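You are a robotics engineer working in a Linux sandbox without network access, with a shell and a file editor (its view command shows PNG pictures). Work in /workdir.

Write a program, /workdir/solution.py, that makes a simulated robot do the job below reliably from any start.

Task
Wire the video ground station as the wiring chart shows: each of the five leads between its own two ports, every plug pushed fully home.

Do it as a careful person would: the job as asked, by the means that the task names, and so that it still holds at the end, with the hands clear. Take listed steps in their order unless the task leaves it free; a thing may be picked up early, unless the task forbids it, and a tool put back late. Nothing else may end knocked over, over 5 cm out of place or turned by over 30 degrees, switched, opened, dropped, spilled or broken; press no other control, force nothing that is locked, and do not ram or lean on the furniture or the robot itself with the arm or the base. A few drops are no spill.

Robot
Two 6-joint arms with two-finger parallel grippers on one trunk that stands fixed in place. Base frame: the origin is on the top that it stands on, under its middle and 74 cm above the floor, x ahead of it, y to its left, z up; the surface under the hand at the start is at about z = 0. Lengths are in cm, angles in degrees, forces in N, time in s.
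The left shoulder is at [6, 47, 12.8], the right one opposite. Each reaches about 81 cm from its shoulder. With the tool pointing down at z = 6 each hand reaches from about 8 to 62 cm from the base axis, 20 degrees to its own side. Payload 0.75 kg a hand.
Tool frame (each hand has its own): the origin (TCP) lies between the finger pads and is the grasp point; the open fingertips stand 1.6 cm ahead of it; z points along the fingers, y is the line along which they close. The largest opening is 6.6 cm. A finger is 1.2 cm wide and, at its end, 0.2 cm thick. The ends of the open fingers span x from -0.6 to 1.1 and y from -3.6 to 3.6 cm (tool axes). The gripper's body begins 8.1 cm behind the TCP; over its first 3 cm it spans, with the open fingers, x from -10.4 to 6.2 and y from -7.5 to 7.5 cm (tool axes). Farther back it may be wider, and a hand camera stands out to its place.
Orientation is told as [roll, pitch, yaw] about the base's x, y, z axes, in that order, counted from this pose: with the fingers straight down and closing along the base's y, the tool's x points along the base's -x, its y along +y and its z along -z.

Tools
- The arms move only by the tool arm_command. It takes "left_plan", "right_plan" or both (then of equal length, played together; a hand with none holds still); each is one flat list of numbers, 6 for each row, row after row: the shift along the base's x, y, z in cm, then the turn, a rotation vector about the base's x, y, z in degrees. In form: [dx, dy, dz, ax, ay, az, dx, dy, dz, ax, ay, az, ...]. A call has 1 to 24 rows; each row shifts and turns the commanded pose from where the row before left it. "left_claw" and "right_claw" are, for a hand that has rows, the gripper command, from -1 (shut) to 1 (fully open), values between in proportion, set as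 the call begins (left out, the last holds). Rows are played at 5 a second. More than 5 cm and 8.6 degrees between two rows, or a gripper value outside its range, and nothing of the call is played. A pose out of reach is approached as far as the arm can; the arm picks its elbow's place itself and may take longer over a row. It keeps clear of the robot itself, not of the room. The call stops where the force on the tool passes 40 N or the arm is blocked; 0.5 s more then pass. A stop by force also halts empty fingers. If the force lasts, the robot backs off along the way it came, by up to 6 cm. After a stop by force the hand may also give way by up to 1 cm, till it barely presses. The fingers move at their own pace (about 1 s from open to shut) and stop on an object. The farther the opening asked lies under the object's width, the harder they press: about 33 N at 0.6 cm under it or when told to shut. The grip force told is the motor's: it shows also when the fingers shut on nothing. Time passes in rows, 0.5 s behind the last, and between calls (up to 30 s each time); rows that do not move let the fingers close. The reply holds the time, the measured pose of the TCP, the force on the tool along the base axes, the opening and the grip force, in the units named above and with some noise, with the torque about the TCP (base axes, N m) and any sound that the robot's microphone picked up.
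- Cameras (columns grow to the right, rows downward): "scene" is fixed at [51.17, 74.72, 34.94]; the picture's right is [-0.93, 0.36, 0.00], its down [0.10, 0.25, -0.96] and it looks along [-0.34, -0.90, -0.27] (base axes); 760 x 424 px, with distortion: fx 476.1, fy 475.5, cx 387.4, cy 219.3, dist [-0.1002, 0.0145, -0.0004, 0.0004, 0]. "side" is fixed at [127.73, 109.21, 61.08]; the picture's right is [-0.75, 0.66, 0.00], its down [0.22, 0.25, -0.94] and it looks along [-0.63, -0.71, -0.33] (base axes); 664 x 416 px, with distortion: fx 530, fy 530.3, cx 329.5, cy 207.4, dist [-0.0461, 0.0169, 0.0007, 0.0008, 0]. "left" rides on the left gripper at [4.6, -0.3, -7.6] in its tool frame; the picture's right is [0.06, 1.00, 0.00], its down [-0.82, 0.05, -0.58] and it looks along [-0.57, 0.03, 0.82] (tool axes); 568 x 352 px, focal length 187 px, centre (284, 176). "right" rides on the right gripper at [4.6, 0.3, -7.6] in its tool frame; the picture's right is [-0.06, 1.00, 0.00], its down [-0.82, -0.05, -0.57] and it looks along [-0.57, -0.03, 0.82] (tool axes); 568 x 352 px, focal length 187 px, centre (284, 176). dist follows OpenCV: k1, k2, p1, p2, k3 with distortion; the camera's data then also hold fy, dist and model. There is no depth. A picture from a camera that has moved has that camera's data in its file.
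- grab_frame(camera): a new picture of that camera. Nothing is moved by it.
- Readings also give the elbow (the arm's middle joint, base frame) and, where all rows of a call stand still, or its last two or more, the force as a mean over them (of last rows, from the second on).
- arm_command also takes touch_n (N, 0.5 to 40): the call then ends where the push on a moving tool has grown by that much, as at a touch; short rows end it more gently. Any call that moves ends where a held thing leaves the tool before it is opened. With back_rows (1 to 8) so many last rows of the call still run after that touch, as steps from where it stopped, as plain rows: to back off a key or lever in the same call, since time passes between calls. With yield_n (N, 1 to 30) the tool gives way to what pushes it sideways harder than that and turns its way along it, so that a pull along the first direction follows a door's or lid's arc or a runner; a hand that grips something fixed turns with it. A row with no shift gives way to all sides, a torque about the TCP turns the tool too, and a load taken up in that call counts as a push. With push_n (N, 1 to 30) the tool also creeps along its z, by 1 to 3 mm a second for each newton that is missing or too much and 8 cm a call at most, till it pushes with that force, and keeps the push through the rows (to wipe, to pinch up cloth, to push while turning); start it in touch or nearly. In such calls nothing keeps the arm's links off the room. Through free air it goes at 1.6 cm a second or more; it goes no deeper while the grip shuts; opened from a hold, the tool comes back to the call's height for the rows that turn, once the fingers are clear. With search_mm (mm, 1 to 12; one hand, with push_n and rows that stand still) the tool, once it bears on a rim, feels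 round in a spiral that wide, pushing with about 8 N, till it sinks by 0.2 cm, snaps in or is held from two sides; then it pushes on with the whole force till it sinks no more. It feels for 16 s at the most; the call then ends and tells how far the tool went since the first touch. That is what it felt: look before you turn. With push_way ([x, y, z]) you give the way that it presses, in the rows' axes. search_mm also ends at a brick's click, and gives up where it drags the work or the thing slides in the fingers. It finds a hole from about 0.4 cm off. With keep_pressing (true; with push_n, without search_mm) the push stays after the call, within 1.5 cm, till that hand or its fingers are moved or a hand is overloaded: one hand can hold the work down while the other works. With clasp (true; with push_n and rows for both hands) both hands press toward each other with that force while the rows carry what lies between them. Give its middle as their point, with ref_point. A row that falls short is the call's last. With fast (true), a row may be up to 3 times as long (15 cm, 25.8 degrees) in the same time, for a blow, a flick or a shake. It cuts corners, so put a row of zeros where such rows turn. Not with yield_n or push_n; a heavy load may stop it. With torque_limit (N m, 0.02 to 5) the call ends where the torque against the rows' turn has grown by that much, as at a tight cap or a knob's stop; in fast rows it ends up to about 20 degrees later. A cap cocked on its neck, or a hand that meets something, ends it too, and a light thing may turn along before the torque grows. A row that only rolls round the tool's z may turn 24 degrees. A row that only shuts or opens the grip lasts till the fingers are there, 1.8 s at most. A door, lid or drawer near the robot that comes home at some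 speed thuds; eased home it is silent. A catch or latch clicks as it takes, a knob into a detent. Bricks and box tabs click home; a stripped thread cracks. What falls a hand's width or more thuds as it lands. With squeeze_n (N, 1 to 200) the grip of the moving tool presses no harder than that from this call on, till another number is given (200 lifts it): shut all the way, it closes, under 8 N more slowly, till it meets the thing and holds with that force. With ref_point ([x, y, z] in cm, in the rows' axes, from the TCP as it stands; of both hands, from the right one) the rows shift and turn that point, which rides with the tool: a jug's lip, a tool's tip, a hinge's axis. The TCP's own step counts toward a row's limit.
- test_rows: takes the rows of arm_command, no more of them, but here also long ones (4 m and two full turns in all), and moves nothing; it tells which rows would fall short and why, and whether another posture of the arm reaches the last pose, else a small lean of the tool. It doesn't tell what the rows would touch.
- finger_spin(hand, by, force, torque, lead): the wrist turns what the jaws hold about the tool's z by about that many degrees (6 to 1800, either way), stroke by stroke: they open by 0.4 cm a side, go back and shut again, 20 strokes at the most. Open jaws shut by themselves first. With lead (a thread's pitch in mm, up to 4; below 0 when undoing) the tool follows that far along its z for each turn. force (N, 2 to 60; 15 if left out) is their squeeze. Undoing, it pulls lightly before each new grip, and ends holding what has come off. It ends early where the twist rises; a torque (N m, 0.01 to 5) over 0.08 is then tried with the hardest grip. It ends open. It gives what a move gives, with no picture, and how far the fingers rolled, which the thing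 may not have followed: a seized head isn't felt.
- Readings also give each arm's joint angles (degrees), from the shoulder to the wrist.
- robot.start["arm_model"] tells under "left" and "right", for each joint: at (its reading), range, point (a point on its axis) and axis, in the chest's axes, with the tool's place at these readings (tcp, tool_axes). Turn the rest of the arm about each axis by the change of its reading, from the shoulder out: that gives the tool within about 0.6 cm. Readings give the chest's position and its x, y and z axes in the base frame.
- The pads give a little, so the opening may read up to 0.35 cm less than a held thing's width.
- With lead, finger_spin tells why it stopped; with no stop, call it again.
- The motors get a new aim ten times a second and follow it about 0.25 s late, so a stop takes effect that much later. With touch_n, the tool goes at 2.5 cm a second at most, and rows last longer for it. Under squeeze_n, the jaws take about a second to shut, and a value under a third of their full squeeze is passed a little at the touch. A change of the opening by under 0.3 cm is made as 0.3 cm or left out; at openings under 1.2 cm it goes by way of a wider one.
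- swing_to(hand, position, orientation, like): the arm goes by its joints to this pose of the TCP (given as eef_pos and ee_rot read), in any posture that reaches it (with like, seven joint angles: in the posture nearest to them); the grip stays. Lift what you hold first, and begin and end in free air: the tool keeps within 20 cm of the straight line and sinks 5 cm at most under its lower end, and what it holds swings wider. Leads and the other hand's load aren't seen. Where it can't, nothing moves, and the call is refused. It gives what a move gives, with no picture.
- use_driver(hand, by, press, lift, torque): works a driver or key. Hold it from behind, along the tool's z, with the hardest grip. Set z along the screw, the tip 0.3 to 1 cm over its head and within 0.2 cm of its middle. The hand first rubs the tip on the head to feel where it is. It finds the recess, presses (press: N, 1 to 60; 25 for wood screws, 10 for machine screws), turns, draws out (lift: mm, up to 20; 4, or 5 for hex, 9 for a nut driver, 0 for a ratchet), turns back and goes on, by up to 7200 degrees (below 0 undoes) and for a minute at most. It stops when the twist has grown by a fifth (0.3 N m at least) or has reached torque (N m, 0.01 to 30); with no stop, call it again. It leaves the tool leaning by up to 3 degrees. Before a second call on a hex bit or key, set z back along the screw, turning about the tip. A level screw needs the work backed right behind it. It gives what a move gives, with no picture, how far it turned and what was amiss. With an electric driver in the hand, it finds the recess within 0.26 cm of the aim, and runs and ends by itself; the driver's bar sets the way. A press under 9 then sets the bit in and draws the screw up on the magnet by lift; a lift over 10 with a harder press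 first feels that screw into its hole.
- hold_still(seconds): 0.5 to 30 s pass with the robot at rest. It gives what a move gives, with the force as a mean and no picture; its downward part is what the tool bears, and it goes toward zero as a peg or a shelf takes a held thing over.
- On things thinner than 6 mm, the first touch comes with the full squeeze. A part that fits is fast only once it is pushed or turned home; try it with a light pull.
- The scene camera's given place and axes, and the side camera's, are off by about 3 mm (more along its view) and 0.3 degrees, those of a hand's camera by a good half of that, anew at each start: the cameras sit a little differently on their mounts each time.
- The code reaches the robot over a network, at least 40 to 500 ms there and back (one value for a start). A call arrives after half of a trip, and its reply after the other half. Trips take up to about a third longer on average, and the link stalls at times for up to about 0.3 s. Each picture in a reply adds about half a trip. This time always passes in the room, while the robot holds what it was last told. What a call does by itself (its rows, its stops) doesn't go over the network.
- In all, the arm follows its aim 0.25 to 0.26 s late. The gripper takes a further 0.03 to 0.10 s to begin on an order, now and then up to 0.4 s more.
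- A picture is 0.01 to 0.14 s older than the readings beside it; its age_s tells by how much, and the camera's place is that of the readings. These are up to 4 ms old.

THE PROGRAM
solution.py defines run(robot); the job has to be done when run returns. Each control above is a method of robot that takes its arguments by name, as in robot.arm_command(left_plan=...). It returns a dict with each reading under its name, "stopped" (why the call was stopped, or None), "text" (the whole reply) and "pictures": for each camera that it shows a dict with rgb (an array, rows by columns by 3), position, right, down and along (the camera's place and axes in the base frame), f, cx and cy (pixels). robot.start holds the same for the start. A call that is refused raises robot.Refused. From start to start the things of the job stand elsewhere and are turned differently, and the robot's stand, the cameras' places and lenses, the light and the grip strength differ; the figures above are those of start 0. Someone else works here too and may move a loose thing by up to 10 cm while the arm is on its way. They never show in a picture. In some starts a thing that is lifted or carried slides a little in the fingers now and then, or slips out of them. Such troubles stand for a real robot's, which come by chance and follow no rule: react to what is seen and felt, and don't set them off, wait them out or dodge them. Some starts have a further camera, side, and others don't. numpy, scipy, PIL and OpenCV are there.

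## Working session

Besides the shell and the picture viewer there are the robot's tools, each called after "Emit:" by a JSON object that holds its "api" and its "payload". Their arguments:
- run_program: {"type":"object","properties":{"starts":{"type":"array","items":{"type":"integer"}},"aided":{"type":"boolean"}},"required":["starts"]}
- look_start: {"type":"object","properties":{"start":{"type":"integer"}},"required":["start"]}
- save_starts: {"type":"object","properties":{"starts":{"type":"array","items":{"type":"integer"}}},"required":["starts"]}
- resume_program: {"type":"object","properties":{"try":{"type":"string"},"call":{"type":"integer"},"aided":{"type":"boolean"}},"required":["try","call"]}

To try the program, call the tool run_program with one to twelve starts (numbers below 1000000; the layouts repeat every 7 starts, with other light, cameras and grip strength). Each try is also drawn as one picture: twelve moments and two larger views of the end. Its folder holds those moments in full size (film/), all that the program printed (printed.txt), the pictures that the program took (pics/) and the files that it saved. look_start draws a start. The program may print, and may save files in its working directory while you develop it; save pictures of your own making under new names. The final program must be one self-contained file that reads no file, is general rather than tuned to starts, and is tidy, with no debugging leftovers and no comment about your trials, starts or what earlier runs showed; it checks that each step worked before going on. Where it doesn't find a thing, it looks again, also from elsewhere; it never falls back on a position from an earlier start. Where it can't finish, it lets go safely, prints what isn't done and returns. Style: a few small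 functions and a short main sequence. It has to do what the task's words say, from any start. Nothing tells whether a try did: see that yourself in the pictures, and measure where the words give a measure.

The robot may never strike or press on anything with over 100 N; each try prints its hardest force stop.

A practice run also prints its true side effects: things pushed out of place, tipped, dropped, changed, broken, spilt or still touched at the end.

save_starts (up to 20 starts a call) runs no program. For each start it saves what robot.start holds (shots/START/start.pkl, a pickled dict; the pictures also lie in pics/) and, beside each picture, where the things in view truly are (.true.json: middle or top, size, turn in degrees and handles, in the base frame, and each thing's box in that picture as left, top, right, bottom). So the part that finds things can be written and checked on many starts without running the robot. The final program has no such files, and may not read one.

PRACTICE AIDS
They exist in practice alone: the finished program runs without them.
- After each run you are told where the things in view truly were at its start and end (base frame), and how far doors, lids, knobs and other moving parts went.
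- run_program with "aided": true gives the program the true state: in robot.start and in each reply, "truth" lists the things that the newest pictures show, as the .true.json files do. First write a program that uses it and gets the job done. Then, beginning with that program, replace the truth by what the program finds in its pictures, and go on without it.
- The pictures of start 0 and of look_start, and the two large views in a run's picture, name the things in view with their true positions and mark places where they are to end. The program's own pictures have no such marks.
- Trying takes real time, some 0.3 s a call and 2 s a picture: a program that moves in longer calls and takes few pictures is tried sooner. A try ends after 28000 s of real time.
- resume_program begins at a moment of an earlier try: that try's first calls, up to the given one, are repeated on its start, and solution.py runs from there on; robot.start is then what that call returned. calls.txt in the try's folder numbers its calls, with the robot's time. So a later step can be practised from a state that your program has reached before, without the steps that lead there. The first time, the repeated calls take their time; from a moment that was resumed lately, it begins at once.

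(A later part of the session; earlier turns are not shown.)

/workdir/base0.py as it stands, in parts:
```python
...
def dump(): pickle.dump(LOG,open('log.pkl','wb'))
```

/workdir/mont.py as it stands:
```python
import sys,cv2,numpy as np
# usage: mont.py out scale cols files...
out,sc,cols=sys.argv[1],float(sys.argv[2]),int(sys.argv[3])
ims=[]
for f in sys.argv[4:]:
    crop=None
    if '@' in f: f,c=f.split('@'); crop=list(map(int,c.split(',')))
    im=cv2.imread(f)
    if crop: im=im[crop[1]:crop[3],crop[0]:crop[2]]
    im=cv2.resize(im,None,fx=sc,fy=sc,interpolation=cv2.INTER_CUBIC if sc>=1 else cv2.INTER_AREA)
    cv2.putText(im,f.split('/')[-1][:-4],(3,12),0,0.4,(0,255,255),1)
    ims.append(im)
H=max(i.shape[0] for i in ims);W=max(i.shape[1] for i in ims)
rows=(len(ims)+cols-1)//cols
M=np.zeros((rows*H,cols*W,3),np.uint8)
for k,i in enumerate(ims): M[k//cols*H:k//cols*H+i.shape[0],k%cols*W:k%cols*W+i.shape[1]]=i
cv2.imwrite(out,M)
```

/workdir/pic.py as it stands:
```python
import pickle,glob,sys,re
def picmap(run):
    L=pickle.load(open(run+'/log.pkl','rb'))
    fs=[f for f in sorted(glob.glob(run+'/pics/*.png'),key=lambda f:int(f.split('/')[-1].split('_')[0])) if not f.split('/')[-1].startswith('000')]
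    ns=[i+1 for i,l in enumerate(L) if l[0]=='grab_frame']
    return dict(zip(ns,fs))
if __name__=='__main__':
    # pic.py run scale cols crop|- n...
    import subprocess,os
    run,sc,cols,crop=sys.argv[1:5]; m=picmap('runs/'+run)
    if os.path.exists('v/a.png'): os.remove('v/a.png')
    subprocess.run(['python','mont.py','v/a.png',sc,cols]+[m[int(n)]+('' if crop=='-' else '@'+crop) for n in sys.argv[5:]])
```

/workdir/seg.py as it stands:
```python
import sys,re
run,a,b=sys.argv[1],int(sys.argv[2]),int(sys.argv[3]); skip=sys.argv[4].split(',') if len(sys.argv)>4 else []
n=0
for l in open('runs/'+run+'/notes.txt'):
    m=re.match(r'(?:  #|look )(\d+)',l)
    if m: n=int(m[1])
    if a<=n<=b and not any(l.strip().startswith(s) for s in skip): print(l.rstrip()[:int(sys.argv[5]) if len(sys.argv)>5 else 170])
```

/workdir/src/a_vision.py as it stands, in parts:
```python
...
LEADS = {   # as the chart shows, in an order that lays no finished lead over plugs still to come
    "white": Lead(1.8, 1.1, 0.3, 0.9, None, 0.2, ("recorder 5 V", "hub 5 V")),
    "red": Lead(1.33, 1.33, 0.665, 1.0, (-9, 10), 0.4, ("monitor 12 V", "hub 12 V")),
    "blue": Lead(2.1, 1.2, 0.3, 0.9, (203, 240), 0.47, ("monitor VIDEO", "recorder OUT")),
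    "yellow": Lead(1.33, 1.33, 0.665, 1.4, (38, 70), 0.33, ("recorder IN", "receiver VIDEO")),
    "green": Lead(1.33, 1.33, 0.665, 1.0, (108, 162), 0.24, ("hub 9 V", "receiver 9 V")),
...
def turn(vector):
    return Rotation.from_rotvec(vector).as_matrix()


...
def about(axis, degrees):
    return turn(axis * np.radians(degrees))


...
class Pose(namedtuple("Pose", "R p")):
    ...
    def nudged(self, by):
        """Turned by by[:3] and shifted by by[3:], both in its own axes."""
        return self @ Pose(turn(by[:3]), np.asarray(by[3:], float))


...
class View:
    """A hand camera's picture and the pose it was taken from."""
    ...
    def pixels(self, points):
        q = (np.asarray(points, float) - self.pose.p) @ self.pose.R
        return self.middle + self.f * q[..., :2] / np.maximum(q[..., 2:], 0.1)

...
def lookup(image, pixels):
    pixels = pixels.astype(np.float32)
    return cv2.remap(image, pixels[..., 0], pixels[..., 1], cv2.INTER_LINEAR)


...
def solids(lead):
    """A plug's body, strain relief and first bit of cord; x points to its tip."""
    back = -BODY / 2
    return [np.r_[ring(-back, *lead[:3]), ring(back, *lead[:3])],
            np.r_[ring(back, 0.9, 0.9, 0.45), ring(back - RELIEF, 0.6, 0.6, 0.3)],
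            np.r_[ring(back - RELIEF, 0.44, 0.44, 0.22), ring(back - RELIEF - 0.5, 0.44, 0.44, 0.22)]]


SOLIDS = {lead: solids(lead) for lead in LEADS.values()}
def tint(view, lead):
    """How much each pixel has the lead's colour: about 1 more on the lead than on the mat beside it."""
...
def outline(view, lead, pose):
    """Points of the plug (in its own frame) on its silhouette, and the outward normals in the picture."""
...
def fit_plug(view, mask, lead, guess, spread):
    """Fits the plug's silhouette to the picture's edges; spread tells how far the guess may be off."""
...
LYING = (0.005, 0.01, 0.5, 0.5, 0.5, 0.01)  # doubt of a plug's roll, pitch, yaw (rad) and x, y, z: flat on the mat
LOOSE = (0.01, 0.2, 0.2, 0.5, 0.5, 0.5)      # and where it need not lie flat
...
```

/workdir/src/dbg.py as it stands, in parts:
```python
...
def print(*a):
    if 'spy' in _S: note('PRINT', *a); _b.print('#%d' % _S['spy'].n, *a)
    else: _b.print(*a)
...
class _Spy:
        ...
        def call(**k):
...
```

```bash
cd /workdir && python seg.py 024_start23 435 439 'cand' 330; python seg.py 024_start23 503 560 'cand,look,miss,lean ,at_port' 135 | grep -v " 1x " | head -48
```

```text
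  #435 t=605 l 5x [  0.43  -0.29  -1.74   5.36   8.97 -25.04] p=[19.04, 29.98, 5.59] r=[0.8, -30.3, 139.8] F=[-2.6, 4.1, 0.0] o=2.44 w=-174.0
look 436 (599, 1379) tcp [19.26 29.79  5.87] twist [ 1.49 -1.18 -0.15] off [ 0.22 -0.19  0.28]
refit 0.94 [19.25 29.49  1.2 ] hd 136.2 pitch 4.9 TRUE d=[ 0.25 -0.19  0.6 ] yaw 136.0 pitch 0
  #437 t=606 l 2x [ 0.18 -0.48 -1.71 -1.14  0.55 -3.89] p=[19.1, 29.56, 4.73] r=[1.2, -29.8, 137.7] F=[-2.2, 2.3, 2.1] o=2.44 w=-175.2 ['left hand out of reach, approached as far as the arm can: row 1 (row 1: joint 6 at its end (1 is at the shoulder); short by 0.8 cm and 2.0 degrees)']
look 438 (618, 1394) tcp [19.32 31.54  4.78] twist [ 0.8  -0.02  0.21] off [0.22 1.98 0.05]
refit -0.02 [19.25 29.49  1.2 ] hd 136.2 pitch 4.9 TRUE d=[ 0.25 -0.19  0.6 ] yaw 136.0 pitch 0
  #439 t=608 l 2x [0. 0. 0. 0. 0. 0.] p=[19.12, 29.53, 4.71] r=[1.1, -29.8, 137.6] F=[-2.4, 1.6, 0.9] o=2.44 w=-175.2
  #503 t=690 l 5x [  0.22  -0.16  -1.85   6.05   9.13 -25.61] p=[19.17, 29.77, 5.76] r=[0.8, -29.8, 138.9] F=[-3.1, 4.9, 0.1] o=2.41 w=
refit 0.94 [19.26 29.46  1.19] hd 135.8 pitch 3.4 TRUE d=[ 0.26 -0.22  0.59] yaw 136.0 pitch 0
  #505 t=691 l 2x [ 0.06 -0.29 -1.9  -0.99  0.88 -3.06] p=[19.19, 29.45, 5.01] r=[1.2, -29.7, 137.4] F=[-0.6, 1.5, 2.0] o=2.41 w=-175.3
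refit 0.92 [19.11 29.38  1.03] hd 134.3 pitch 3.0 TRUE d=[ 0.12 -0.31  0.43] yaw 136.0 pitch 0
  #507 t=693 l 8x [-0.23  0.37 -2.77 -1.62  1.3  -2.68] p=[19.15, 29.26, 4.37] r=[1.2, -29.3, 137.1] F=[1.8, -0.8, 2.3] o=2.41 w=-175.3
  #522 t=707 l 2x [0. 0. 0. 0. 0. 0.] p=[18.96, 29.8, 2.53] r=[0.4, -29.4, 137.4] F=[-0.8, -0.6, 2.7] o=1.61 w=-175.2
bottom [ 0.    0.02  0.13  1.84 -2.06  2.27]
  #531 t=716 l 2x [0. 0. 0. 0. 0. 0.] p=[18.85, 29.74, 1.88] r=[0.6, -29.3, 137.3] F=[-0.2, -3.2, 7.0] o=1.14 w=-175.3
refit 0.26 [17.47 28.28  0.57] hd 138.2 pitch -2.8 TRUE d=[-1.63 -1.51 -0.03] yaw 139.0 pitch 0
  #533 t=719 l 2x [0. 0. 0. 0. 0. 0.] p=[18.89, 29.84, 1.89] r=[0.5, -29.5, 137.3] F=[-0.7, -0.2, 0.3] o=2.44 w=-175.3
  #534 t=720 l 5x [0.5 0.  4.  0.  0.  0. ] p=[18.96, 30.19, 5.2] r=[0.3, -30.7, 137.2] F=[-0.6, 0.0, -4.5] o=2.44 w=-175.3
PRINT green lead, receiver 9 V: the plug is not where it was seen
  #535 t=723 l 10x [-3.57 -4.45  2.84 -2.57 -5.92 42.18] p=[15.92, 25.57, 8.34] r=[-0.1, -23.4, 179.5] F=[4.3, -3.6, 0.0] o=2.44 w=-138
  #537 t=726 l 5x [ 0.99  3.29  1.27 -0.72  1.56  0.2 ] p=[16.83, 28.74, 9.7] r=[1.0, -24.8, 179.7] F=[2.4, -1.6, -1.9] o=2.44 w=-143.8
  #539 t=728 l 2x [0. 0. 0. 0. 0. 0.] p=[16.82, 28.77, 9.7] r=[1.0, -24.9, 179.6] F=[1.7, -1.4, -1.0] o=6.57 w=-143.9
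  #540 t=729 l 6x [  4.71   2.36   2.25   0.32 -10.14  -0.3 ] p=[21.26, 31.25, 11.63] r=[0.1, -15.6, 179.3] F=[0.7, 0.2, -1.8] o=6.57 w
JOB green receiver 9 V [19.1  24.73  0.66] hd 134.9 pitch 0.0 TRUE d=[-0.   -4.95  0.06] yaw 135.0 pitch 0
  #542 t=732 l 5x [ -2.27  -1.39  -4.65   0.28   4.4  -14.72] p=[19.31, 29.75, 7.55] r=[1.2, -18.9, 164.7] F=[0.5, 0.2, 2.3] o=6.57 w=-
refit 0.97 [19.34 24.65  1.1 ] hd 138.3 pitch 8.5 TRUE d=[ 0.24 -5.04  0.5 ] yaw 135.0 pitch 0
test left [19.54 24.47  2.36] 138.26 left hand would fall short: row 2 (row 2: joint 6 at its end (1 is at the shoulder); short by 2.1 
test left [19.6  24.55  2.36] 153.26 every row is in reach
HOLD left Hold(swerve=15, tilt=30) True
  #546 t=734 l 2x [0. 0. 0. 0. 0. 0.] p=[19.22, 29.81, 7.45] r=[1.2, -18.9, 164.7] F=[0.4, 0.2, 2.1] o=2.87 w=-156.4
  #547 t=736 l 4x [  0.23  -0.19  -1.63   4.48   9.92 -12.22] p=[19.32, 29.78, 5.7] r=[0.6, -30.0, 153.0] F=[-3.2, 4.8, -0.5] o=2.87 w=
refit 0.96 [19.47 24.55  1.16] hd 137.3 pitch 7.9 TRUE d=[ 0.37 -5.13  0.56] yaw 135.0 pitch 0
  #549 t=738 l 2x [ 0.25 -0.22 -1.68 -0.32 -0.25 -1.12] p=[19.62, 29.42, 4.25] r=[0.6, -29.7, 151.7] F=[-1.2, 1.8, 2.5] o=2.87 w=-167.9
refit 0.96 [19.47 24.54  1.07] hd 136.8 pitch 5.9 TRUE d=[ 0.37 -5.14  0.47] yaw 135.0 pitch 0
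  #551 t=740 l 4x [-0.1   0.1  -1.47 -0.11  0.01 -0.58] p=[19.69, 29.36, 2.85] r=[1.1, -29.2, 150.8] F=[0.5, -1.7, 2.1] o=2.87 w=-169.1
bottom [ 0.04 -0.01 -0.36 -0.47 -0.14 -0.08]
  #559 t=748 l 2x [0. 0. 0. 0. 0. 0.] p=[19.6, 29.58, 1.87] r=[0.9, -29.4, 150.7] F=[1.0, -1.1, 8.0] o=1.14 w=-169.5
refit 0.75 [19.36 24.78  0.94] hd 150.5 pitch -0.2 TRUE d=[ 0.16 -5.11  0.24] yaw 152.0 pitch 0
held [19.02 24.98  0.67] hd 150.0 pitch -0.2 TRUE d=[-0.18 -4.91 -0.03] yaw 152.0 pitch 0
```

```bash
cd /workdir && cat > ovl.py <<'E'
# ovl.py run colour call... : true (green) and loose-fit (magenta) outlines, zoomed
import sys,re,json,pickle,numpy as np,cv2
from PIL import Image
def note(*a): pass
exec(open('src/a_vision.py').read())
from pic import picmap
def load(run,n):
    run='runs/'+run; f=picmap(run)[n]; J=json.load(open(f[:-4]+'.json')); L=pickle.load(open(run+'/log.pkl','rb'))
    J=J.get('camera',J); J['rgb']=np.array(Image.open(f).convert('RGB'))
    return J,L[n-1][2]
if __name__=='__main__':
    J,r=load(sys.argv[1],int(sys.argv[2])); print({k:v for k,v in J.items() if k!='rgb'}); print([t for t in r['truth'] if 'plug' in t['name']][:1])
E
python ovl.py 024_start23 436; python pic.py 024_start23 1.2 2 - 436 438
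```

```text
{'position': [25.26, 25.28, 9.78], 'right': [-0.5983, -0.8011, -0.0178], 'down': [-0.3439, 0.2367, 0.9087], 'along': [-0.7237, 0.5498, -0.4171], 'f': 187.2, 'cx': 284.0, 'cy': 176.0, 'age_s': 0.043}
[{'name': 'blue plug', 'centre': [14.0, -23.9, 3.6], 'size': [2.1, 1.2, 4.7], 'yaw': 90.0, 'tilt': 90, 'foot_top_z': [3.0, 4.2]}]
```

View /workdir/v/a.png

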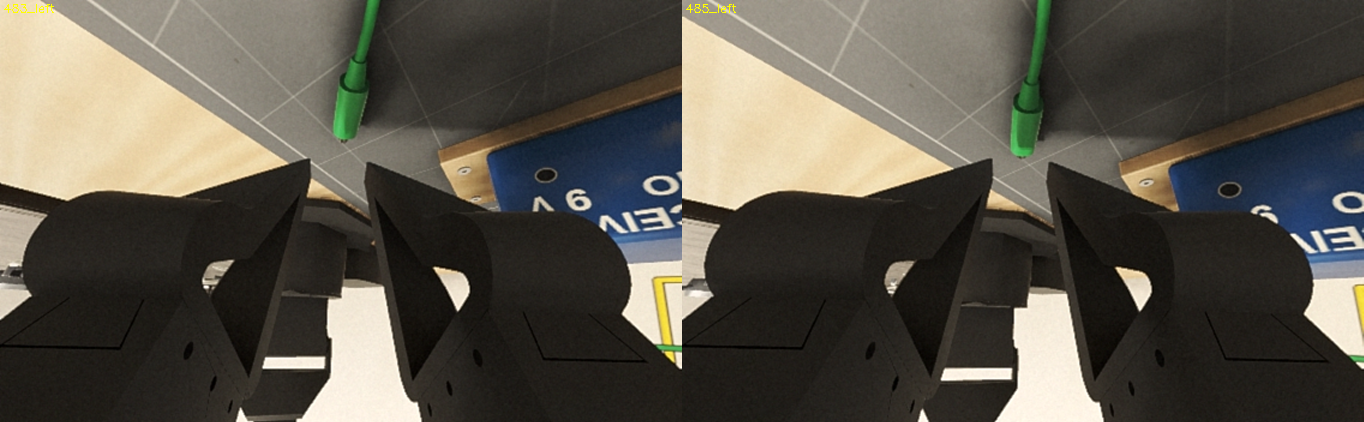

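```bash
cd /workdir && cat > jumps.py <<'E'
import re,glob,sys,numpy as np,pickle
D=[];W=[]
for f in sorted(sum([glob.glob(f'runs/{r}_start*/notes.txt') for r in sys.argv[1:]],[])):
    L=pickle.load(open(f.replace('notes.txt','log.pkl'),'rb')); H={'left':[],'right':[]}
    for l in open(f):
        if l.startswith('look'):
            v=[float(x) for x in re.findall(r'-?\d+\.?\d*',l)]
            H[L[int(v[0])-1][1]['camera']].append(v)
    for side,a in H.items():
        a=np.array(a)[6:]; med=np.median(a[:,6:],axis=0)
        for i in range(1,len(a)):
            j=a[i,9:]-a[i-1,9:]; m=a[i,9:]-med[3:]; t=a[i,6:9]-a[i-1,6:9]; tm=a[i,6:9]-med[:3]
            if '024_start23' in f and a[i,0]>430 and side=='left': continue
            D.append(np.r_[j,m,t,tm,a[i,1],a[i,1]/a[i,2]])
            if np.abs(j).max()>0.8 or np.abs(m).max()>1.0 or a[i,1]<450: print(f[5:17],side,int(a[i,0]),a[i,1:3],a[i,3:6],'jump',j.round(2),'dev',m.round(2),t.round(1))
D=np.array(D); np.set_printoptions(precision=2,suppress=True,linewidth=200)
print(len(D)); print('std',D.std(0)); print('99.5',np.quantile(np.abs(D),.995,axis=0)); print('max',np.abs(D).max(0)); print('min',D[:,-2:].min(0))
E
python jumps.py 023 024 | tail -40
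```

```text
024_start21/ right 249 [ 885. 1137.] [ 19.71 -32.81   3.87] jump [-0.04  0.08  0.03] dev [ 0.72 -0.52  1.09] [0.3 0.2 0.3]
024_start21/ right 259 [790. 990.] [ 19.54 -33.23   1.74] jump [-0.09 -0.01  0.02] dev [ 0.63 -0.53  1.11] [0.3 0.4 0.4]
024_start21/ right 279 [1566. 2860.] [22.01  1.05 11.64] jump [-0.02  1.05 -0.13] dev [0.35 0.63 0.09] [ 0.7 -2.7 -3.9]
024_start21/ right 291 [ 740. 1231.] [20.02  8.74  4.62] jump [-0.88 -0.17 -0.77] dev [-0.53  0.46 -0.68] [0.3 0.3 1.2]
024_start23/ left 76 [1069. 1531.] [20.61  1.62  5.38] jump [ 0.03 -0.02  0.04] dev [ 0.08  5.03 -0.15] [-0.  0. -0.]
024_start23/ left 78 [ 948. 1330.] [20.79  1.36  4.07] jump [-0.01  0.03 -0.01] dev [ 0.07  5.06 -0.16] [0.  0.1 0. ]
024_start23/ left 88 [ 881. 1251.] [20.69  1.54  1.93] jump [0.01 0.03 0.02] dev [ 0.08  5.09 -0.14] [-0.1 -0.1  0. ]
024_start23/ left 90 [1244. 1928.] [18.09  5.21  4.74] jump [-0.03 -0.01 -0.03] dev [ 0.05  5.08 -0.17] [0.1 0.2 0. ]
024_start23/ left 93 [ 961. 1670.] [15.82  5.19  5.  ] jump [ 0.01 -0.04  0.01] dev [ 0.06  5.04 -0.16] [ 0.  -0.1 -0. ]
024_start23/ left 103 [1051. 1850.] [15.79  5.29  8.26] jump [-0.02 -0.03 -0.01] dev [ 0.04  5.01 -0.17] [-0.  0. -0.]
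024_start23/ left 313 [1429. 2176.] [19.08 10.15  6.95] jump [-0.01  0.    0.05] dev [ 0.03  5.01 -0.12] [-0.1  0.   0.1]
024_start23/ left 323 [1290. 1932.] [19.68  9.86  5.7 ] jump [ 0.01 -0.01  0.03] dev [ 0.04  5.   -0.09] [-0.   0.1  0. ]
024_start23/ left 325 [ 907. 1420.] [19.61  9.69  3.6 ] jump [0.03 0.03 0.01] dev [ 0.07  5.03 -0.08] [0. 0. 0.]
024_start23/ left 335 [ 652. 1101.] [19.77  9.67  1.93] jump [-0.01  0.    0.02] dev [ 0.06  5.03 -0.06] [ 0.  -0.1 -0. ]
024_start23/ left 337 [1040. 1751.] [19.   -3.8   4.39] jump [ 0.03  0.05 -0.19] dev [ 0.09  5.08 -0.25] [ 0.1 -0.1 -0. ]
024_start23/ left 341 [ 956. 1529.] [16.45 -3.82  4.88] jump [-0.01 -0.01  0.  ] dev [ 0.08  5.07 -0.25] [-0.  -0.1 -0.1]
024_start23/ left 357 [1459. 2413.] [21.42 14.35 12.  ] jump [-0.1  -0.12  0.17] dev [-0.02  4.95 -0.08] [-0.1  0.   0.1]
024_start23/ left 359 [1105. 1779.] [18.41 15.    7.45] jump [0.05 0.09 0.02] dev [ 0.03  5.04 -0.06] [0.  0.1 0.1]
024_start23/ left 363 [ 900. 1474.] [18.34 15.24  5.8 ] jump [0.   0.01 0.04] dev [ 0.03  5.05 -0.02] [ 0.1 -0.  -0.1]
024_start23/ left 365 [ 883. 1247.] [18.58 14.77  3.85] jump [ 0.05  0.   -0.05] dev [ 0.08  5.05 -0.07] [-0.1 -0.   0.1]
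024_start23/ left 375 [721. 892.] [18.14 15.02  1.93] jump [-0.01  0.05  0.05] dev [ 0.07  5.1  -0.02] [-0.  -0.1  0. ]
024_start23/ left 377 [1267. 1898.] [18.63 14.52  3.97] jump [-0.03 -0.08  0.01] dev [ 0.04  5.02 -0.01] [-0.   0.1 -0.1]
024_start23/ left 381 [1293. 1891.] [16.18 14.29  4.83] jump [ 0.    0.   -0.05] dev [ 0.04  5.02 -0.06] [0. 0. 0.]
024_start23/ left 391 [1042. 1888.] [15.72 14.46  8.1 ] jump [-0.01 -0.02  0.  ] dev [ 0.03  5.   -0.06] [ 0.1 -0.  -0. ]
024_start23/ left 394 [1344. 2254.] [21.83 25.39 12.6 ] jump [-0.06 -0.02  0.07] dev [-0.03  4.98  0.01] [-0.2  0.2  0.1]
024_start23/ left 396 [1089. 1783.] [22.09 25.21  7.49] jump [ 0.03 -0.01  0.03] dev [0.   4.97 0.04] [-0.  0. -0.]
024_start23/ left 400 [1147. 1691.] [22.48 25.09  5.61] jump [ 0.02 -0.04  0.03] dev [0.02 4.93 0.07] [-0.1  0.1 -0. ]
024_start23/ left 402 [ 915. 1350.] [22.51 25.23  3.63] jump [ 0.05  0.   -0.01] dev [0.07 4.93 0.06] [-0.1 -0.1 -0.1]
024_start23/ left 411 [ 721. 1066.] [22.43 25.15  1.94] jump [-0.06  0.05  0.02] dev [0.01 4.98 0.08] [ 0.2  0.1 -0.1]
024_start23/ left 413 [1334. 1922.] [18.51  9.64  4.4 ] jump [ 0.06  0.08 -0.19] dev [ 0.07  5.06 -0.11] [ 0.2 -0.3  0.1]
024_start23/ left 417 [ 907. 1545.] [15.75  9.41  4.79] jump [-0.02 -0.02  0.  ] dev [ 0.05  5.04 -0.11] [ 0.1 -0.1 -0. ]
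024_start23/ left 427 [1008. 1721.] [15.72  9.49  8.24] jump [ 0.01 -0.03 -0.01] dev [ 0.06  5.01 -0.12] [-0.1  0.1  0. ]
024_start23/ left 430 [1298. 2176.] [21.73 25.42 12.9 ] jump [-0.12 -0.03  0.11] dev [-0.06  4.98 -0.01] [-0.2  0.1 -0. ]
024_start23/ right 715 [ 586. 1925.] [ 36.08 -38.16  11.52] jump [-0.27 -0.17 -0.81] dev [-0.06 -0.35 -0.83] [ 1.6 -0.  -0.6]
024_start23/ right 721 [1699. 3011.] [ 21.31 -14.13  12.94] jump [-0.04  0.39  0.89] dev [-0.1   0.04  0.06] [-1.   0.9  0.5]
1919
std [  0.15   0.15   0.13   0.19   0.64   0.19   0.34   0.47   0.5    0.39   0.66   0.59 268.72   0.08]
99.5 [   0.74    0.68    0.71    0.86    5.04    0.86    1.47    2.34    3.07    1.55    3.12    2.92 1893.46    0.79]
max [   1.5     2.07    0.89    1.46    5.1     1.2     2.65    3.49    3.98    1.96    4.2     4.34 2157.      0.86]
min [504.    0.3]
```

```bash
cd /workdir && sed -i "s/if np.abs(j).max()>0.8 or np.abs(m).max()>1.0 or a\[i,1\]<450:/if np.abs(j).max()>0.95 or a[i,1]<450:/; s/if '024_start23' in f and a\[i,0\]>430 and side=='left': continue/if '024_start23' in f and side=='left': continue/" jumps.py && python jumps.py 023 024 | tail -24; grep -E "^look" runs/024_start23/notes.txt | awk '$2>=430 && $2<=545' | cut -c1-110 | head -24
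```

```text
023_start7/n right 160 [1800. 2955.] [22.02  1.2  12.09] jump [-0.02  0.99 -0.07] dev [0.31 0.59 0.09] [ 0.2 -2.3 -4. ]
023_start7/n right 212 [1018. 1953.] [26.62 -1.6   5.64] jump [-0.97  0.27 -0.21] dev [-1.06  0.64 -0.27] [0.5 0.8 1.8]
023_start7/n right 226 [ 848. 1205.] [20.3   0.66  4.92] jump [ 1.31 -0.36 -0.04] dev [-0.08  0.19 -0.32] [-0.1 -2.3 -2.6]
023_start7/n right 329 [1557. 2783.] [21.82  1.06 11.66] jump [ 0.02  1.1  -0.17] dev [0.34 0.59 0.09] [ 0.6 -2.7 -3.9]
024_start14/ right 157 [1942. 3141.] [22.04  0.88 11.75] jump [ 0.05  0.97 -0.11] dev [0.28 0.6  0.02] [ 0.2 -2.3 -3.8]
024_start14/ right 309 [1683. 2734.] [22.15  1.01 11.58] jump [ 0.02  1.08 -0.19] dev [0.27 0.6  0.04] [ 0.6 -2.8 -4. ]
024_start16/ left 507 [ 539. 1128.] [19.14 31.74  1.91] jump [0.   2.07 0.01] dev [0.08 2.08 0.15] [ 0.1  0.  -0.1]
024_start16/ left 509 [1392. 2447.] [16.97 20.64  4.69] jump [-0.09 -2.07 -0.12] dev [-0.01  0.01  0.03] [ 0.   0.1 -0. ]
024_start21/ right 150 [1776. 2963.] [22.11  0.84 12.02] jump [0.01 0.96 0.02] dev [0.34 0.65 0.08] [ 0.2 -2.3 -4. ]
024_start21/ right 178 [ 940. 1390.] [19.79  0.7   4.65] jump [ 1.5  -0.83 -0.19] dev [ 0.04  0.3  -0.3 ] [ 0.  -2.1 -2.7]
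024_start21/ right 279 [1566. 2860.] [22.01  1.05 11.64] jump [-0.02  1.05 -0.13] dev [0.35 0.63 0.09] [ 0.7 -2.7 -3.9]
1890
std [  0.15   0.15   0.13   0.19   0.18   0.19   0.34   0.47   0.51   0.39   0.67   0.6  269.45   0.08]
99.5 [   0.74    0.69    0.73    0.86    0.76    0.86    1.48    2.34    3.1     1.55    3.12    2.92 1894.33    0.79]
max [   1.5     2.07    0.89    1.46    2.08    1.2     2.65    3.49    3.98    1.96    4.2     4.34 2157.      0.86]
min [504.    0.3]
look 430 (1298, 2176) tcp [21.73 25.42 12.9 ] twist [0.57 0.05 0.29] off [ 0.12 -0.12 -0.06]
look 432 (1028, 1735) tcp [18.91 29.76  7.65] twist [0.52 0.12 0.42] off [ 0.17 -0.09  0.02]
look 436 (599, 1379) tcp [19.26 29.79  5.87] twist [ 1.49 -1.18 -0.15] off [ 0.22 -0.19  0.28]
look 438 (618, 1394) tcp [19.32 31.54  4.78] twist [ 0.8  -0.02  0.21] off [0.22 1.98 0.05]
look 442 (934, 1673) tcp [16.04 20.58  8.06] twist [ 0.79 -0.01  0.24] off [ 0.18 -0.11 -0.09]
look 444 (910, 1709) tcp [16.92 23.52  9.78] twist [0.71 0.07 0.26] off [ 0.17 -0.11 -0.04]
look 447 (1272, 2189) tcp [21.44 26.3  11.72] twist [0.58 0.09 0.34] off [ 0.17 -0.13  0.01]
look 449 (1067, 1759) tcp [19.33 29.48  7.74] twist [0.5  0.08 0.42] off [ 0.16 -0.09  0.02]
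look 453 (591, 1389) tcp [19.34 29.59  6.11] twist [ 1.6  -1.15 -0.26] off [ 0.21 -0.18  0.27]
look 455 (618, 1395) tcp [19.42 31.33  5.09] twist [0.76 0.09 0.42] off [0.21 2.   0.04]
look 459 (941, 1731) tcp [15.93 20.63  8.12] twist [0.76 0.04 0.29] off [ 0.19 -0.1  -0.06]
look 461 (967, 1708) tcp [17.04 23.51  9.75] twist [0.66 0.1  0.3 ] off [ 0.2  -0.14 -0.03]
look 464 (1272, 2178) tcp [21.39 26.28 11.75] twist [0.6  0.02 0.33] off [ 0.14 -0.15 -0.02]
look 466 (1047, 1721) tcp [19.26 29.48  7.84] twist [0.56 0.17 0.34] off [ 0.17 -0.08  0.02]
look 470 (587, 1311) tcp [19.26 29.64  6.01] twist [ 1.63 -1.18 -0.32] off [ 0.2  -0.2   0.28]
look 472 (614, 1402) tcp [19.2  31.53  4.87] twist [0.72 0.05 0.35] off [0.2  1.99 0.06]
look 476 (925, 1733) tcp [15.98 20.56  8.16] twist [0.72 0.02 0.32] off [ 0.19 -0.09 -0.09]
look 478 (961, 1794) tcp [17.1  23.58  9.69] twist [0.69 0.11 0.28] off [ 0.17 -0.11 -0.02]
look 481 (1266, 2181) tcp [21.33 26.2  11.67] twist [0.61 0.05 0.31] off [ 0.17 -0.16  0.01]
look 483 (1046, 1706) tcp [19.28 29.58  7.85] twist [0.58 0.21 0.41] off [ 0.16 -0.11 -0.02]
look 487 (567, 1312) tcp [19.19 29.61  5.92] twist [ 1.59 -1.11 -0.21] off [ 0.2  -0.19  0.29]
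look 489 (621, 1378) tcp [19.26 31.52  4.83] twist [ 0.72 -0.04  0.35] off [0.21 1.99 0.05]
look 493 (932, 1800) tcp [16.02 20.48  8.12] twist [0.76 0.01 0.25] off [ 0.18 -0.1  -0.09]
look 495 (945, 1746) tcp [17.   23.56  9.69] twist [0.69 0.12 0.26] off [ 0.19 -0.1  -0.01]
```

```bash
cd /workdir && cat > ovl.py <<'E'
# ovl.py run:call:colour:x,y,heading ... : flat fit (cyan) and loose fit (magenta) outlines, zoomed
import sys,re,json,pickle,numpy as np,cv2
from PIL import Image
def note(*a): pass
exec(open('src/a_vision.py').read())
from pic import picmap
from functools import lru_cache
np.set_printoptions(precision=2,suppress=True,linewidth=200)
@lru_cache(3)
def runlog(run):
    N={}
    for l in open(f'runs/{run}/notes.txt'):
        if l.startswith('look'):
            v=[float(x) for x in re.findall(r'-?\d+\.?\d*',l)]; N[int(v[0])]=np.array(v)
    return picmap('runs/'+run),pickle.load(open(f'runs/{run}/log.pkl','rb')),N
def load(run,n):
    M,L,N=runlog(run); f=M[n]; J=json.load(open(f[:-4]+'.json')); J['rgb']=np.array(Image.open(f).convert('RGB'))
    v=View(J); a=N[n]; T=turn(np.radians(a[6:9])); read=a[3:6]-a[9:12]
    v.raw=v.pose; v.pose=Pose(T@v.pose.R,a[3:6]+T@(v.pose.p-read)); v.truth=L[n-1][2].get('truth')
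    return v
def draw(v,lead,poses,Zm=7,R=36):
    c=v.pixels(poses[0]([-0.5,0,0])).round().astype(int); o=c-R
    im=cv2.copyMakeBorder(v.rgb.astype(np.uint8),R,R,R,R,0)[c[1]:c[1]+2*R,c[0]:c[0]+2*R]
    im=cv2.resize(im,None,fx=Zm,fy=Zm,interpolation=cv2.INTER_CUBIC)
    for pose,col in zip(poses,[(0,255,255),(255,0,255)]):
        for p in v.pixels(pose(outline(v,lead,pose)[0])): cv2.circle(im,tuple(((p-o+.5)*Zm).astype(int).tolist()),1,col,-1)
    return im
if __name__=='__main__':
    ims=[]
    for a in sys.argv[1:]:
        run,n,col,g=a.split(':'); x,y,h=map(float,g.split(',')); lead=LEADS[col]; v=load(run,int(n)); m=tint(v,lead)
        flat,m1=fit_plug(v,m,lead,Pose(about(Z,h),np.array([x,y,lead.height/2])),LYING); loose,m2=fit_plug(v,m,lead,flat,LOOSE)
        print(a,flat.p,round(m1,2),loose.p,round(m2,2),np.degrees(np.arcsin(-loose.R[2,0])).round(1)); ims.append(draw(v,lead,[flat,loose]))
    Image.fromarray(np.hstack(ims)).save('v/a.png')
E
python ovl.py 024_start22:707:red:19.24,-19.59,198 024_start22:713:red:19.24,-19.59,198 024_start23:432:green:18.95,29.7,136
```

```text
024_start22:707:red:19.24,-19.59,198 [ 19.22 -19.7    0.67] 0.69 [ 19.67 -19.62   1.47] 0.95 10.6
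024_start22:713:red:19.24,-19.59,198 [ 19.24 -19.73   0.67] 0.62 [ 19.84 -19.6    1.28] 0.94 6.0
024_start23:432:green:18.95,29.7,136 [18.86 29.85  0.67] 0.95 [19.04 29.84  1.05] 0.97 11.1
```

View /workdir/v/a.png

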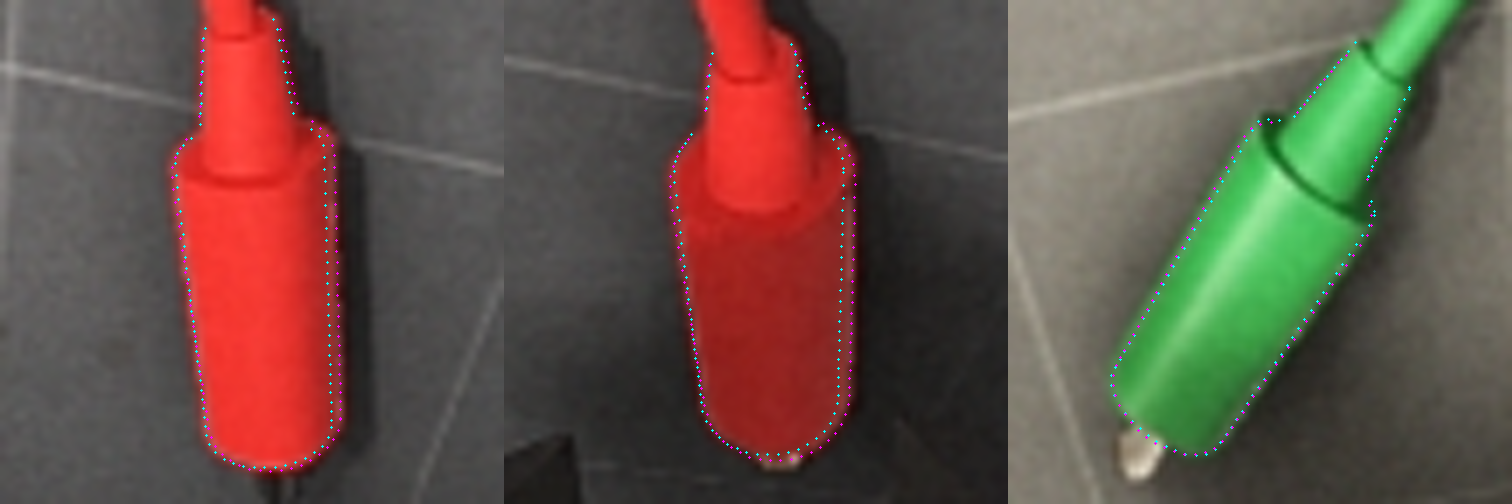

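```bash
cd /workdir && cat > shape.py <<'E'
import sys; exec(open('ovl.py').read().split("if __name__")[0])
v=load('024_start22',707); print({t['name']:t['size'] for t in v.truth if 'plug' in t['name']})
# rectified mat
G=np.zeros((90*8,50*8)); C=G*0
for run in ['024_start23','024_start17']:
  M,L,N=runlog(run); ims=[]
  acc=np.zeros((90*10,50*10,3)); cnt=np.zeros((900,500,1))
  for n in list(N)[12:]:
    if run=='024_start23' and n>430: break
    v=load(run,n)
    if v.pose.p[2]<13: continue
    x,y=np.meshgrid(np.arange(500)*.1+5,np.arange(900)*.1-45)
    P=np.dstack([x,y,0*x]); px=v.pixels(P); ok=(px[...,1]>2)&(px[...,1]<130)&(px[...,0]>2)&(px[...,0]<565)
    w=(ok/np.linalg.norm(P-v.pose.p,axis=2)**6)[...,None]; acc+=w*lookup(v.rgb,px); cnt+=w
  im=acc/(cnt+1e-15); Image.fromarray(im.transpose(1,0,2).clip(0,255).astype(np.uint8)).save(f'v/mat_{run}.png')
  g=im.mean(2); pr=g[:,130:230].mean(1); r=pr-ndimage.median_filter(pr,11)
  print(run,[(round(i*.1-45,1),round(r[i])) for i in range(1,899) if r[i]>5 and r[i]>=r[i-1] and r[i]>r[i+1]])
  print([l for l in open(f'runs/{run}/notes.txt') if l.startswith('at_port hub 12')][0][:100])
E
python shape.py; python -c "
from PIL import Image
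a=Image.open('/workdir/v/mat_024_start23.png');b=Image.open('/workdir/v/mat_024_start17.png')
w=Image.new('RGB',(900,700));w.paste(a.crop((0,0,900,350)),(0,0));w.paste(b.crop((0,0,900,350)),(0,350));w.save('/workdir/v/a.png')"
```

```text
{'blue plug': [2.1, 1.2, 4.7], 'red plug': [1.3, 1.3, 4.8], 'white plug': [1.8, 1.1, 4.7], 'yellow plug': [1.3, 1.3, 5.2], 'green plug': [1.3, 1.3, 4.8]}
024_start23 [(-37.9, 58), (-32.9, 9), (-27.9, 14), (-22.9, 7), (-17.9, 11), (-12.9, 10), (-7.9, 9), (-6.1, 15), (-3.5, 9), (2.7, 16), (7.0, 9), (11.0, 17), (12.0, 12), (17.0, 16), (22.0, 13), (27.0, 13), (32.0, 7), (35.0, 40)]
at_port hub 12 V 0.81 [-0.01 -0.    0.02] [14.11  1.05  3.61] hd 180.6 pitch -0.4 TRUE d=[ 0.01 -0.0
024_start17 [(-38.2, 38), (-33.3, 7), (-23.3, 9), (-18.3, 8), (-13.3, 12), (-5.4, 9), (-3.3, 7), (1.7, 7), (11.2, 6), (16.9, 11), (21.9, 7), (26.9, 10), (31.9, 7), (34.8, 37)]
at_port hub 12 V 0.86 [ 0.01 -0.    0.02] [13.61  1.05  3.61] hd 180.2 pitch -0.4 TRUE d=[ 0.01 -0.0
```

View /workdir/v/a.png

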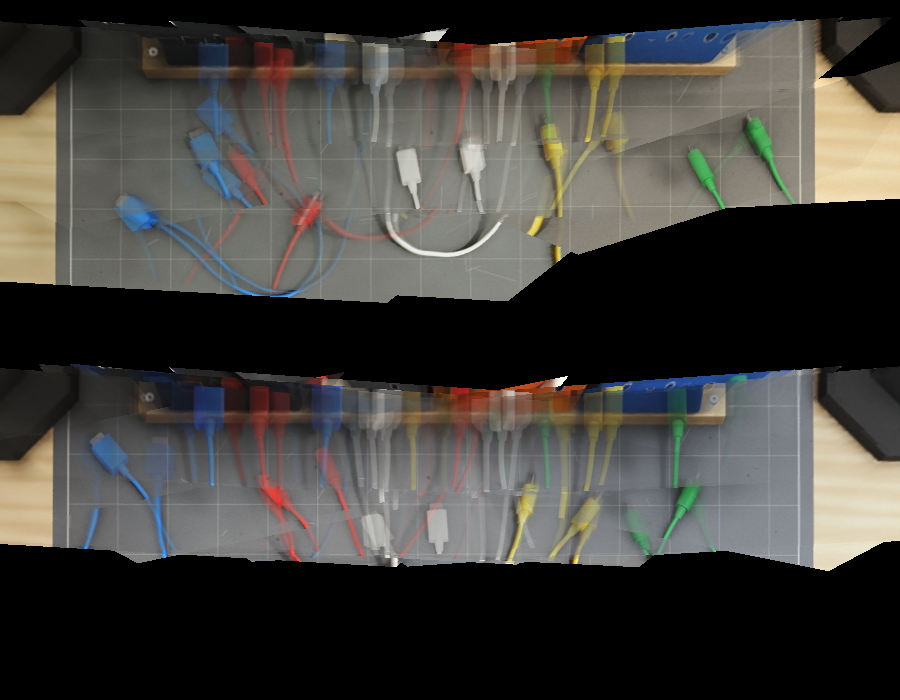

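```bash
cd /workdir && cat > shape2.py <<'E'
import sys,glob,os; exec(open('ovl.py').read().split("if __name__")[0])
from multiprocessing import Pool
def cases(run):
    out=[]
    for l in open(f'runs/{run}/notes.txt'):
        if l.startswith('JOB'): col=l.split()[1]; k=0
        if l.startswith('look'): n=int(l.split()[1])
        if l.startswith('refit') and 'TRUE' in l:
            v=[float(x) for x in re.findall(r'-?\d+\.?\d*',l)]
            m,x,y,z,hd,p,dx,dy,dz,yaw,tp=v[:11]
            if col in('red','green','yellow') and m>0.5 and z-dz<1.2 and abs(dy)<1 and y<27: out.append((n,col,k,np.array([x-dx,y-dy,z-dz]),yaw,tp))
            k+=1
    return out
VAR=[(1.33,.665,0),(1.3,.55,1),(1.3,.5,1),(1.3,.45,1),(1.3,.4,1),(1.32,.5,1)]
def work(run):
    R=[]
    for n,col,k,p,yaw,tp in cases(run):
        v=load(run,n); m=tint(v,LEADS[col]); row=[]
        for w,r,free in VAR:
            lead=LEADS[col]._replace(width=w,height=w,corner=r); SOLIDS[lead]=solids(lead)
            g=Pose(about(Z,yaw),np.r_[p[:2],w/2])
            flats=[fit_plug(v,m,lead,g.nudged([a,0,0,0,0,0]),(0.4 if free else .005,)+LYING[1:]) for a in ((0,.4,.8,-.4) if free else (0,))]
            flat,fm=max(flats,key=lambda f:f[1])
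            lo,lm=fit_plug(v,m,lead,flat,LOOSE)
            row.append((lo.p[2]-p[2],np.degrees(np.arcsin(-lo.R[2,0]))-tp,fm,lm,np.degrees(np.arcsin(flat.R[2,1])),k))
        R.append(row)
    return R
if __name__=='__main__':
    runs=[os.path.basename(r) for r in sorted(glob.glob('runs/024_start*'))]
    A=np.array(sum(Pool(4).map(work,runs),[])); pickle.dump(A,open('v/shape.pkl','wb'))
    for i,var in enumerate(VAR):
        for ks in((0,),(1,2),(3,)):
            a=A[np.isin(A[:,i,5],ks),i]; print(var,ks,len(a),'dz %.2f±%.2f max %.2f | dp %.1f±%.1f max %.1f | flat %.2f (min %.2f) loose %.2f'%(a[:,0].mean(),a[:,0].std(),a[:,0].max(),a[:,1].mean(),a[:,1].std(),abs(a[:,1]).max(),a[:,2].mean(),a[:,2].min(),a[:,3].mean()))
E
nproc; time OMP_NUM_THREADS=1 python shape2.py
```

```text
2
(1.33, 0.665, 0) (0,) 72 dz 0.31±0.21 max 0.77 | dp 2.2±4.6 max 12.3 | flat 0.88 (min 0.62) loose 0.95
(1.33, 0.665, 0) (1, 2) 144 dz 0.23±0.15 max 0.63 | dp 0.8±2.6 max 9.0 | flat 0.86 (min 0.58) loose 0.93
(1.33, 0.665, 0) (3,) 68 dz 0.07±0.09 max 0.32 | dp -1.2±1.7 max 4.6 | flat 0.69 (min 0.45) loose 0.73
(1.3, 0.55, 1) (0,) 72 dz 0.15±0.12 max 0.48 | dp -0.6±3.0 max 8.1 | flat 0.93 (min 0.73) loose 0.95
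(1.3, 0.55, 1) (1, 2) 144 dz 0.13±0.10 max 0.37 | dp -0.1±2.0 max 6.0 | flat 0.92 (min 0.78) loose 0.93
(1.3, 0.55, 1) (3,) 68 dz 0.06±0.08 max 0.18 | dp -0.7±1.4 max 4.3 | flat 0.73 (min 0.51) loose 0.73
(1.3, 0.5, 1) (0,) 72 dz 0.09±0.08 max 0.28 | dp -0.3±2.3 max 7.7 | flat 0.94 (min 0.77) loose 0.95
(1.3, 0.5, 1) (1, 2) 144 dz 0.08±0.08 max 0.31 | dp 0.1±1.8 max 8.7 | flat 0.93 (min 0.77) loose 0.93
(1.3, 0.5, 1) (3,) 68 dz 0.02±0.08 max 0.18 | dp -0.6±1.6 max 5.4 | flat 0.74 (min 0.53) loose 0.73
(1.3, 0.45, 1) (0,) 72 dz 0.06±0.08 max 0.32 | dp 0.4±1.9 max 4.3 | flat 0.94 (min 0.78) loose 0.94
(1.3, 0.45, 1) (1, 2) 144 dz 0.06±0.09 max 0.33 | dp 0.5±1.8 max 7.1 | flat 0.93 (min 0.76) loose 0.92
(1.3, 0.45, 1) (3,) 68 dz -0.01±0.10 max 0.15 | dp -0.4±1.8 max 7.1 | flat 0.73 (min 0.52) loose 0.72
(1.3, 0.4, 1) (0,) 72 dz 0.03±0.08 max 0.22 | dp 0.5±2.1 max 5.1 | flat 0.95 (min 0.79) loose 0.94
(1.3, 0.4, 1) (1, 2) 144 dz 0.02±0.08 max 0.28 | dp 0.7±1.7 max 5.8 | flat 0.92 (min 0.76) loose 0.92
(1.3, 0.4, 1) (3,) 68 dz -0.05±0.10 max 0.12 | dp -0.5±2.1 max 9.2 | flat 0.72 (min 0.51) loose 0.71
(1.32, 0.5, 1) (0,) 72 dz 0.05±0.10 max 0.25 | dp 0.2±2.0 max 8.2 | flat 0.95 (min 0.78) loose 0.94
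(1.32, 0.5, 1) (1, 2) 144 dz 0.05±0.07 max 0.30 | dp 0.4±1.3 max 4.3 | flat 0.93 (min 0.76) loose 0.93
(1.32, 0.5, 1) (3,) 68 dz -0.03±0.08 max 0.11 | dp -0.7±1.5 max 5.9 | flat 0.74 (min 0.51) loose 0.73
real	0m33.844s
user	1m5.376s
sys	0m0.604s
```

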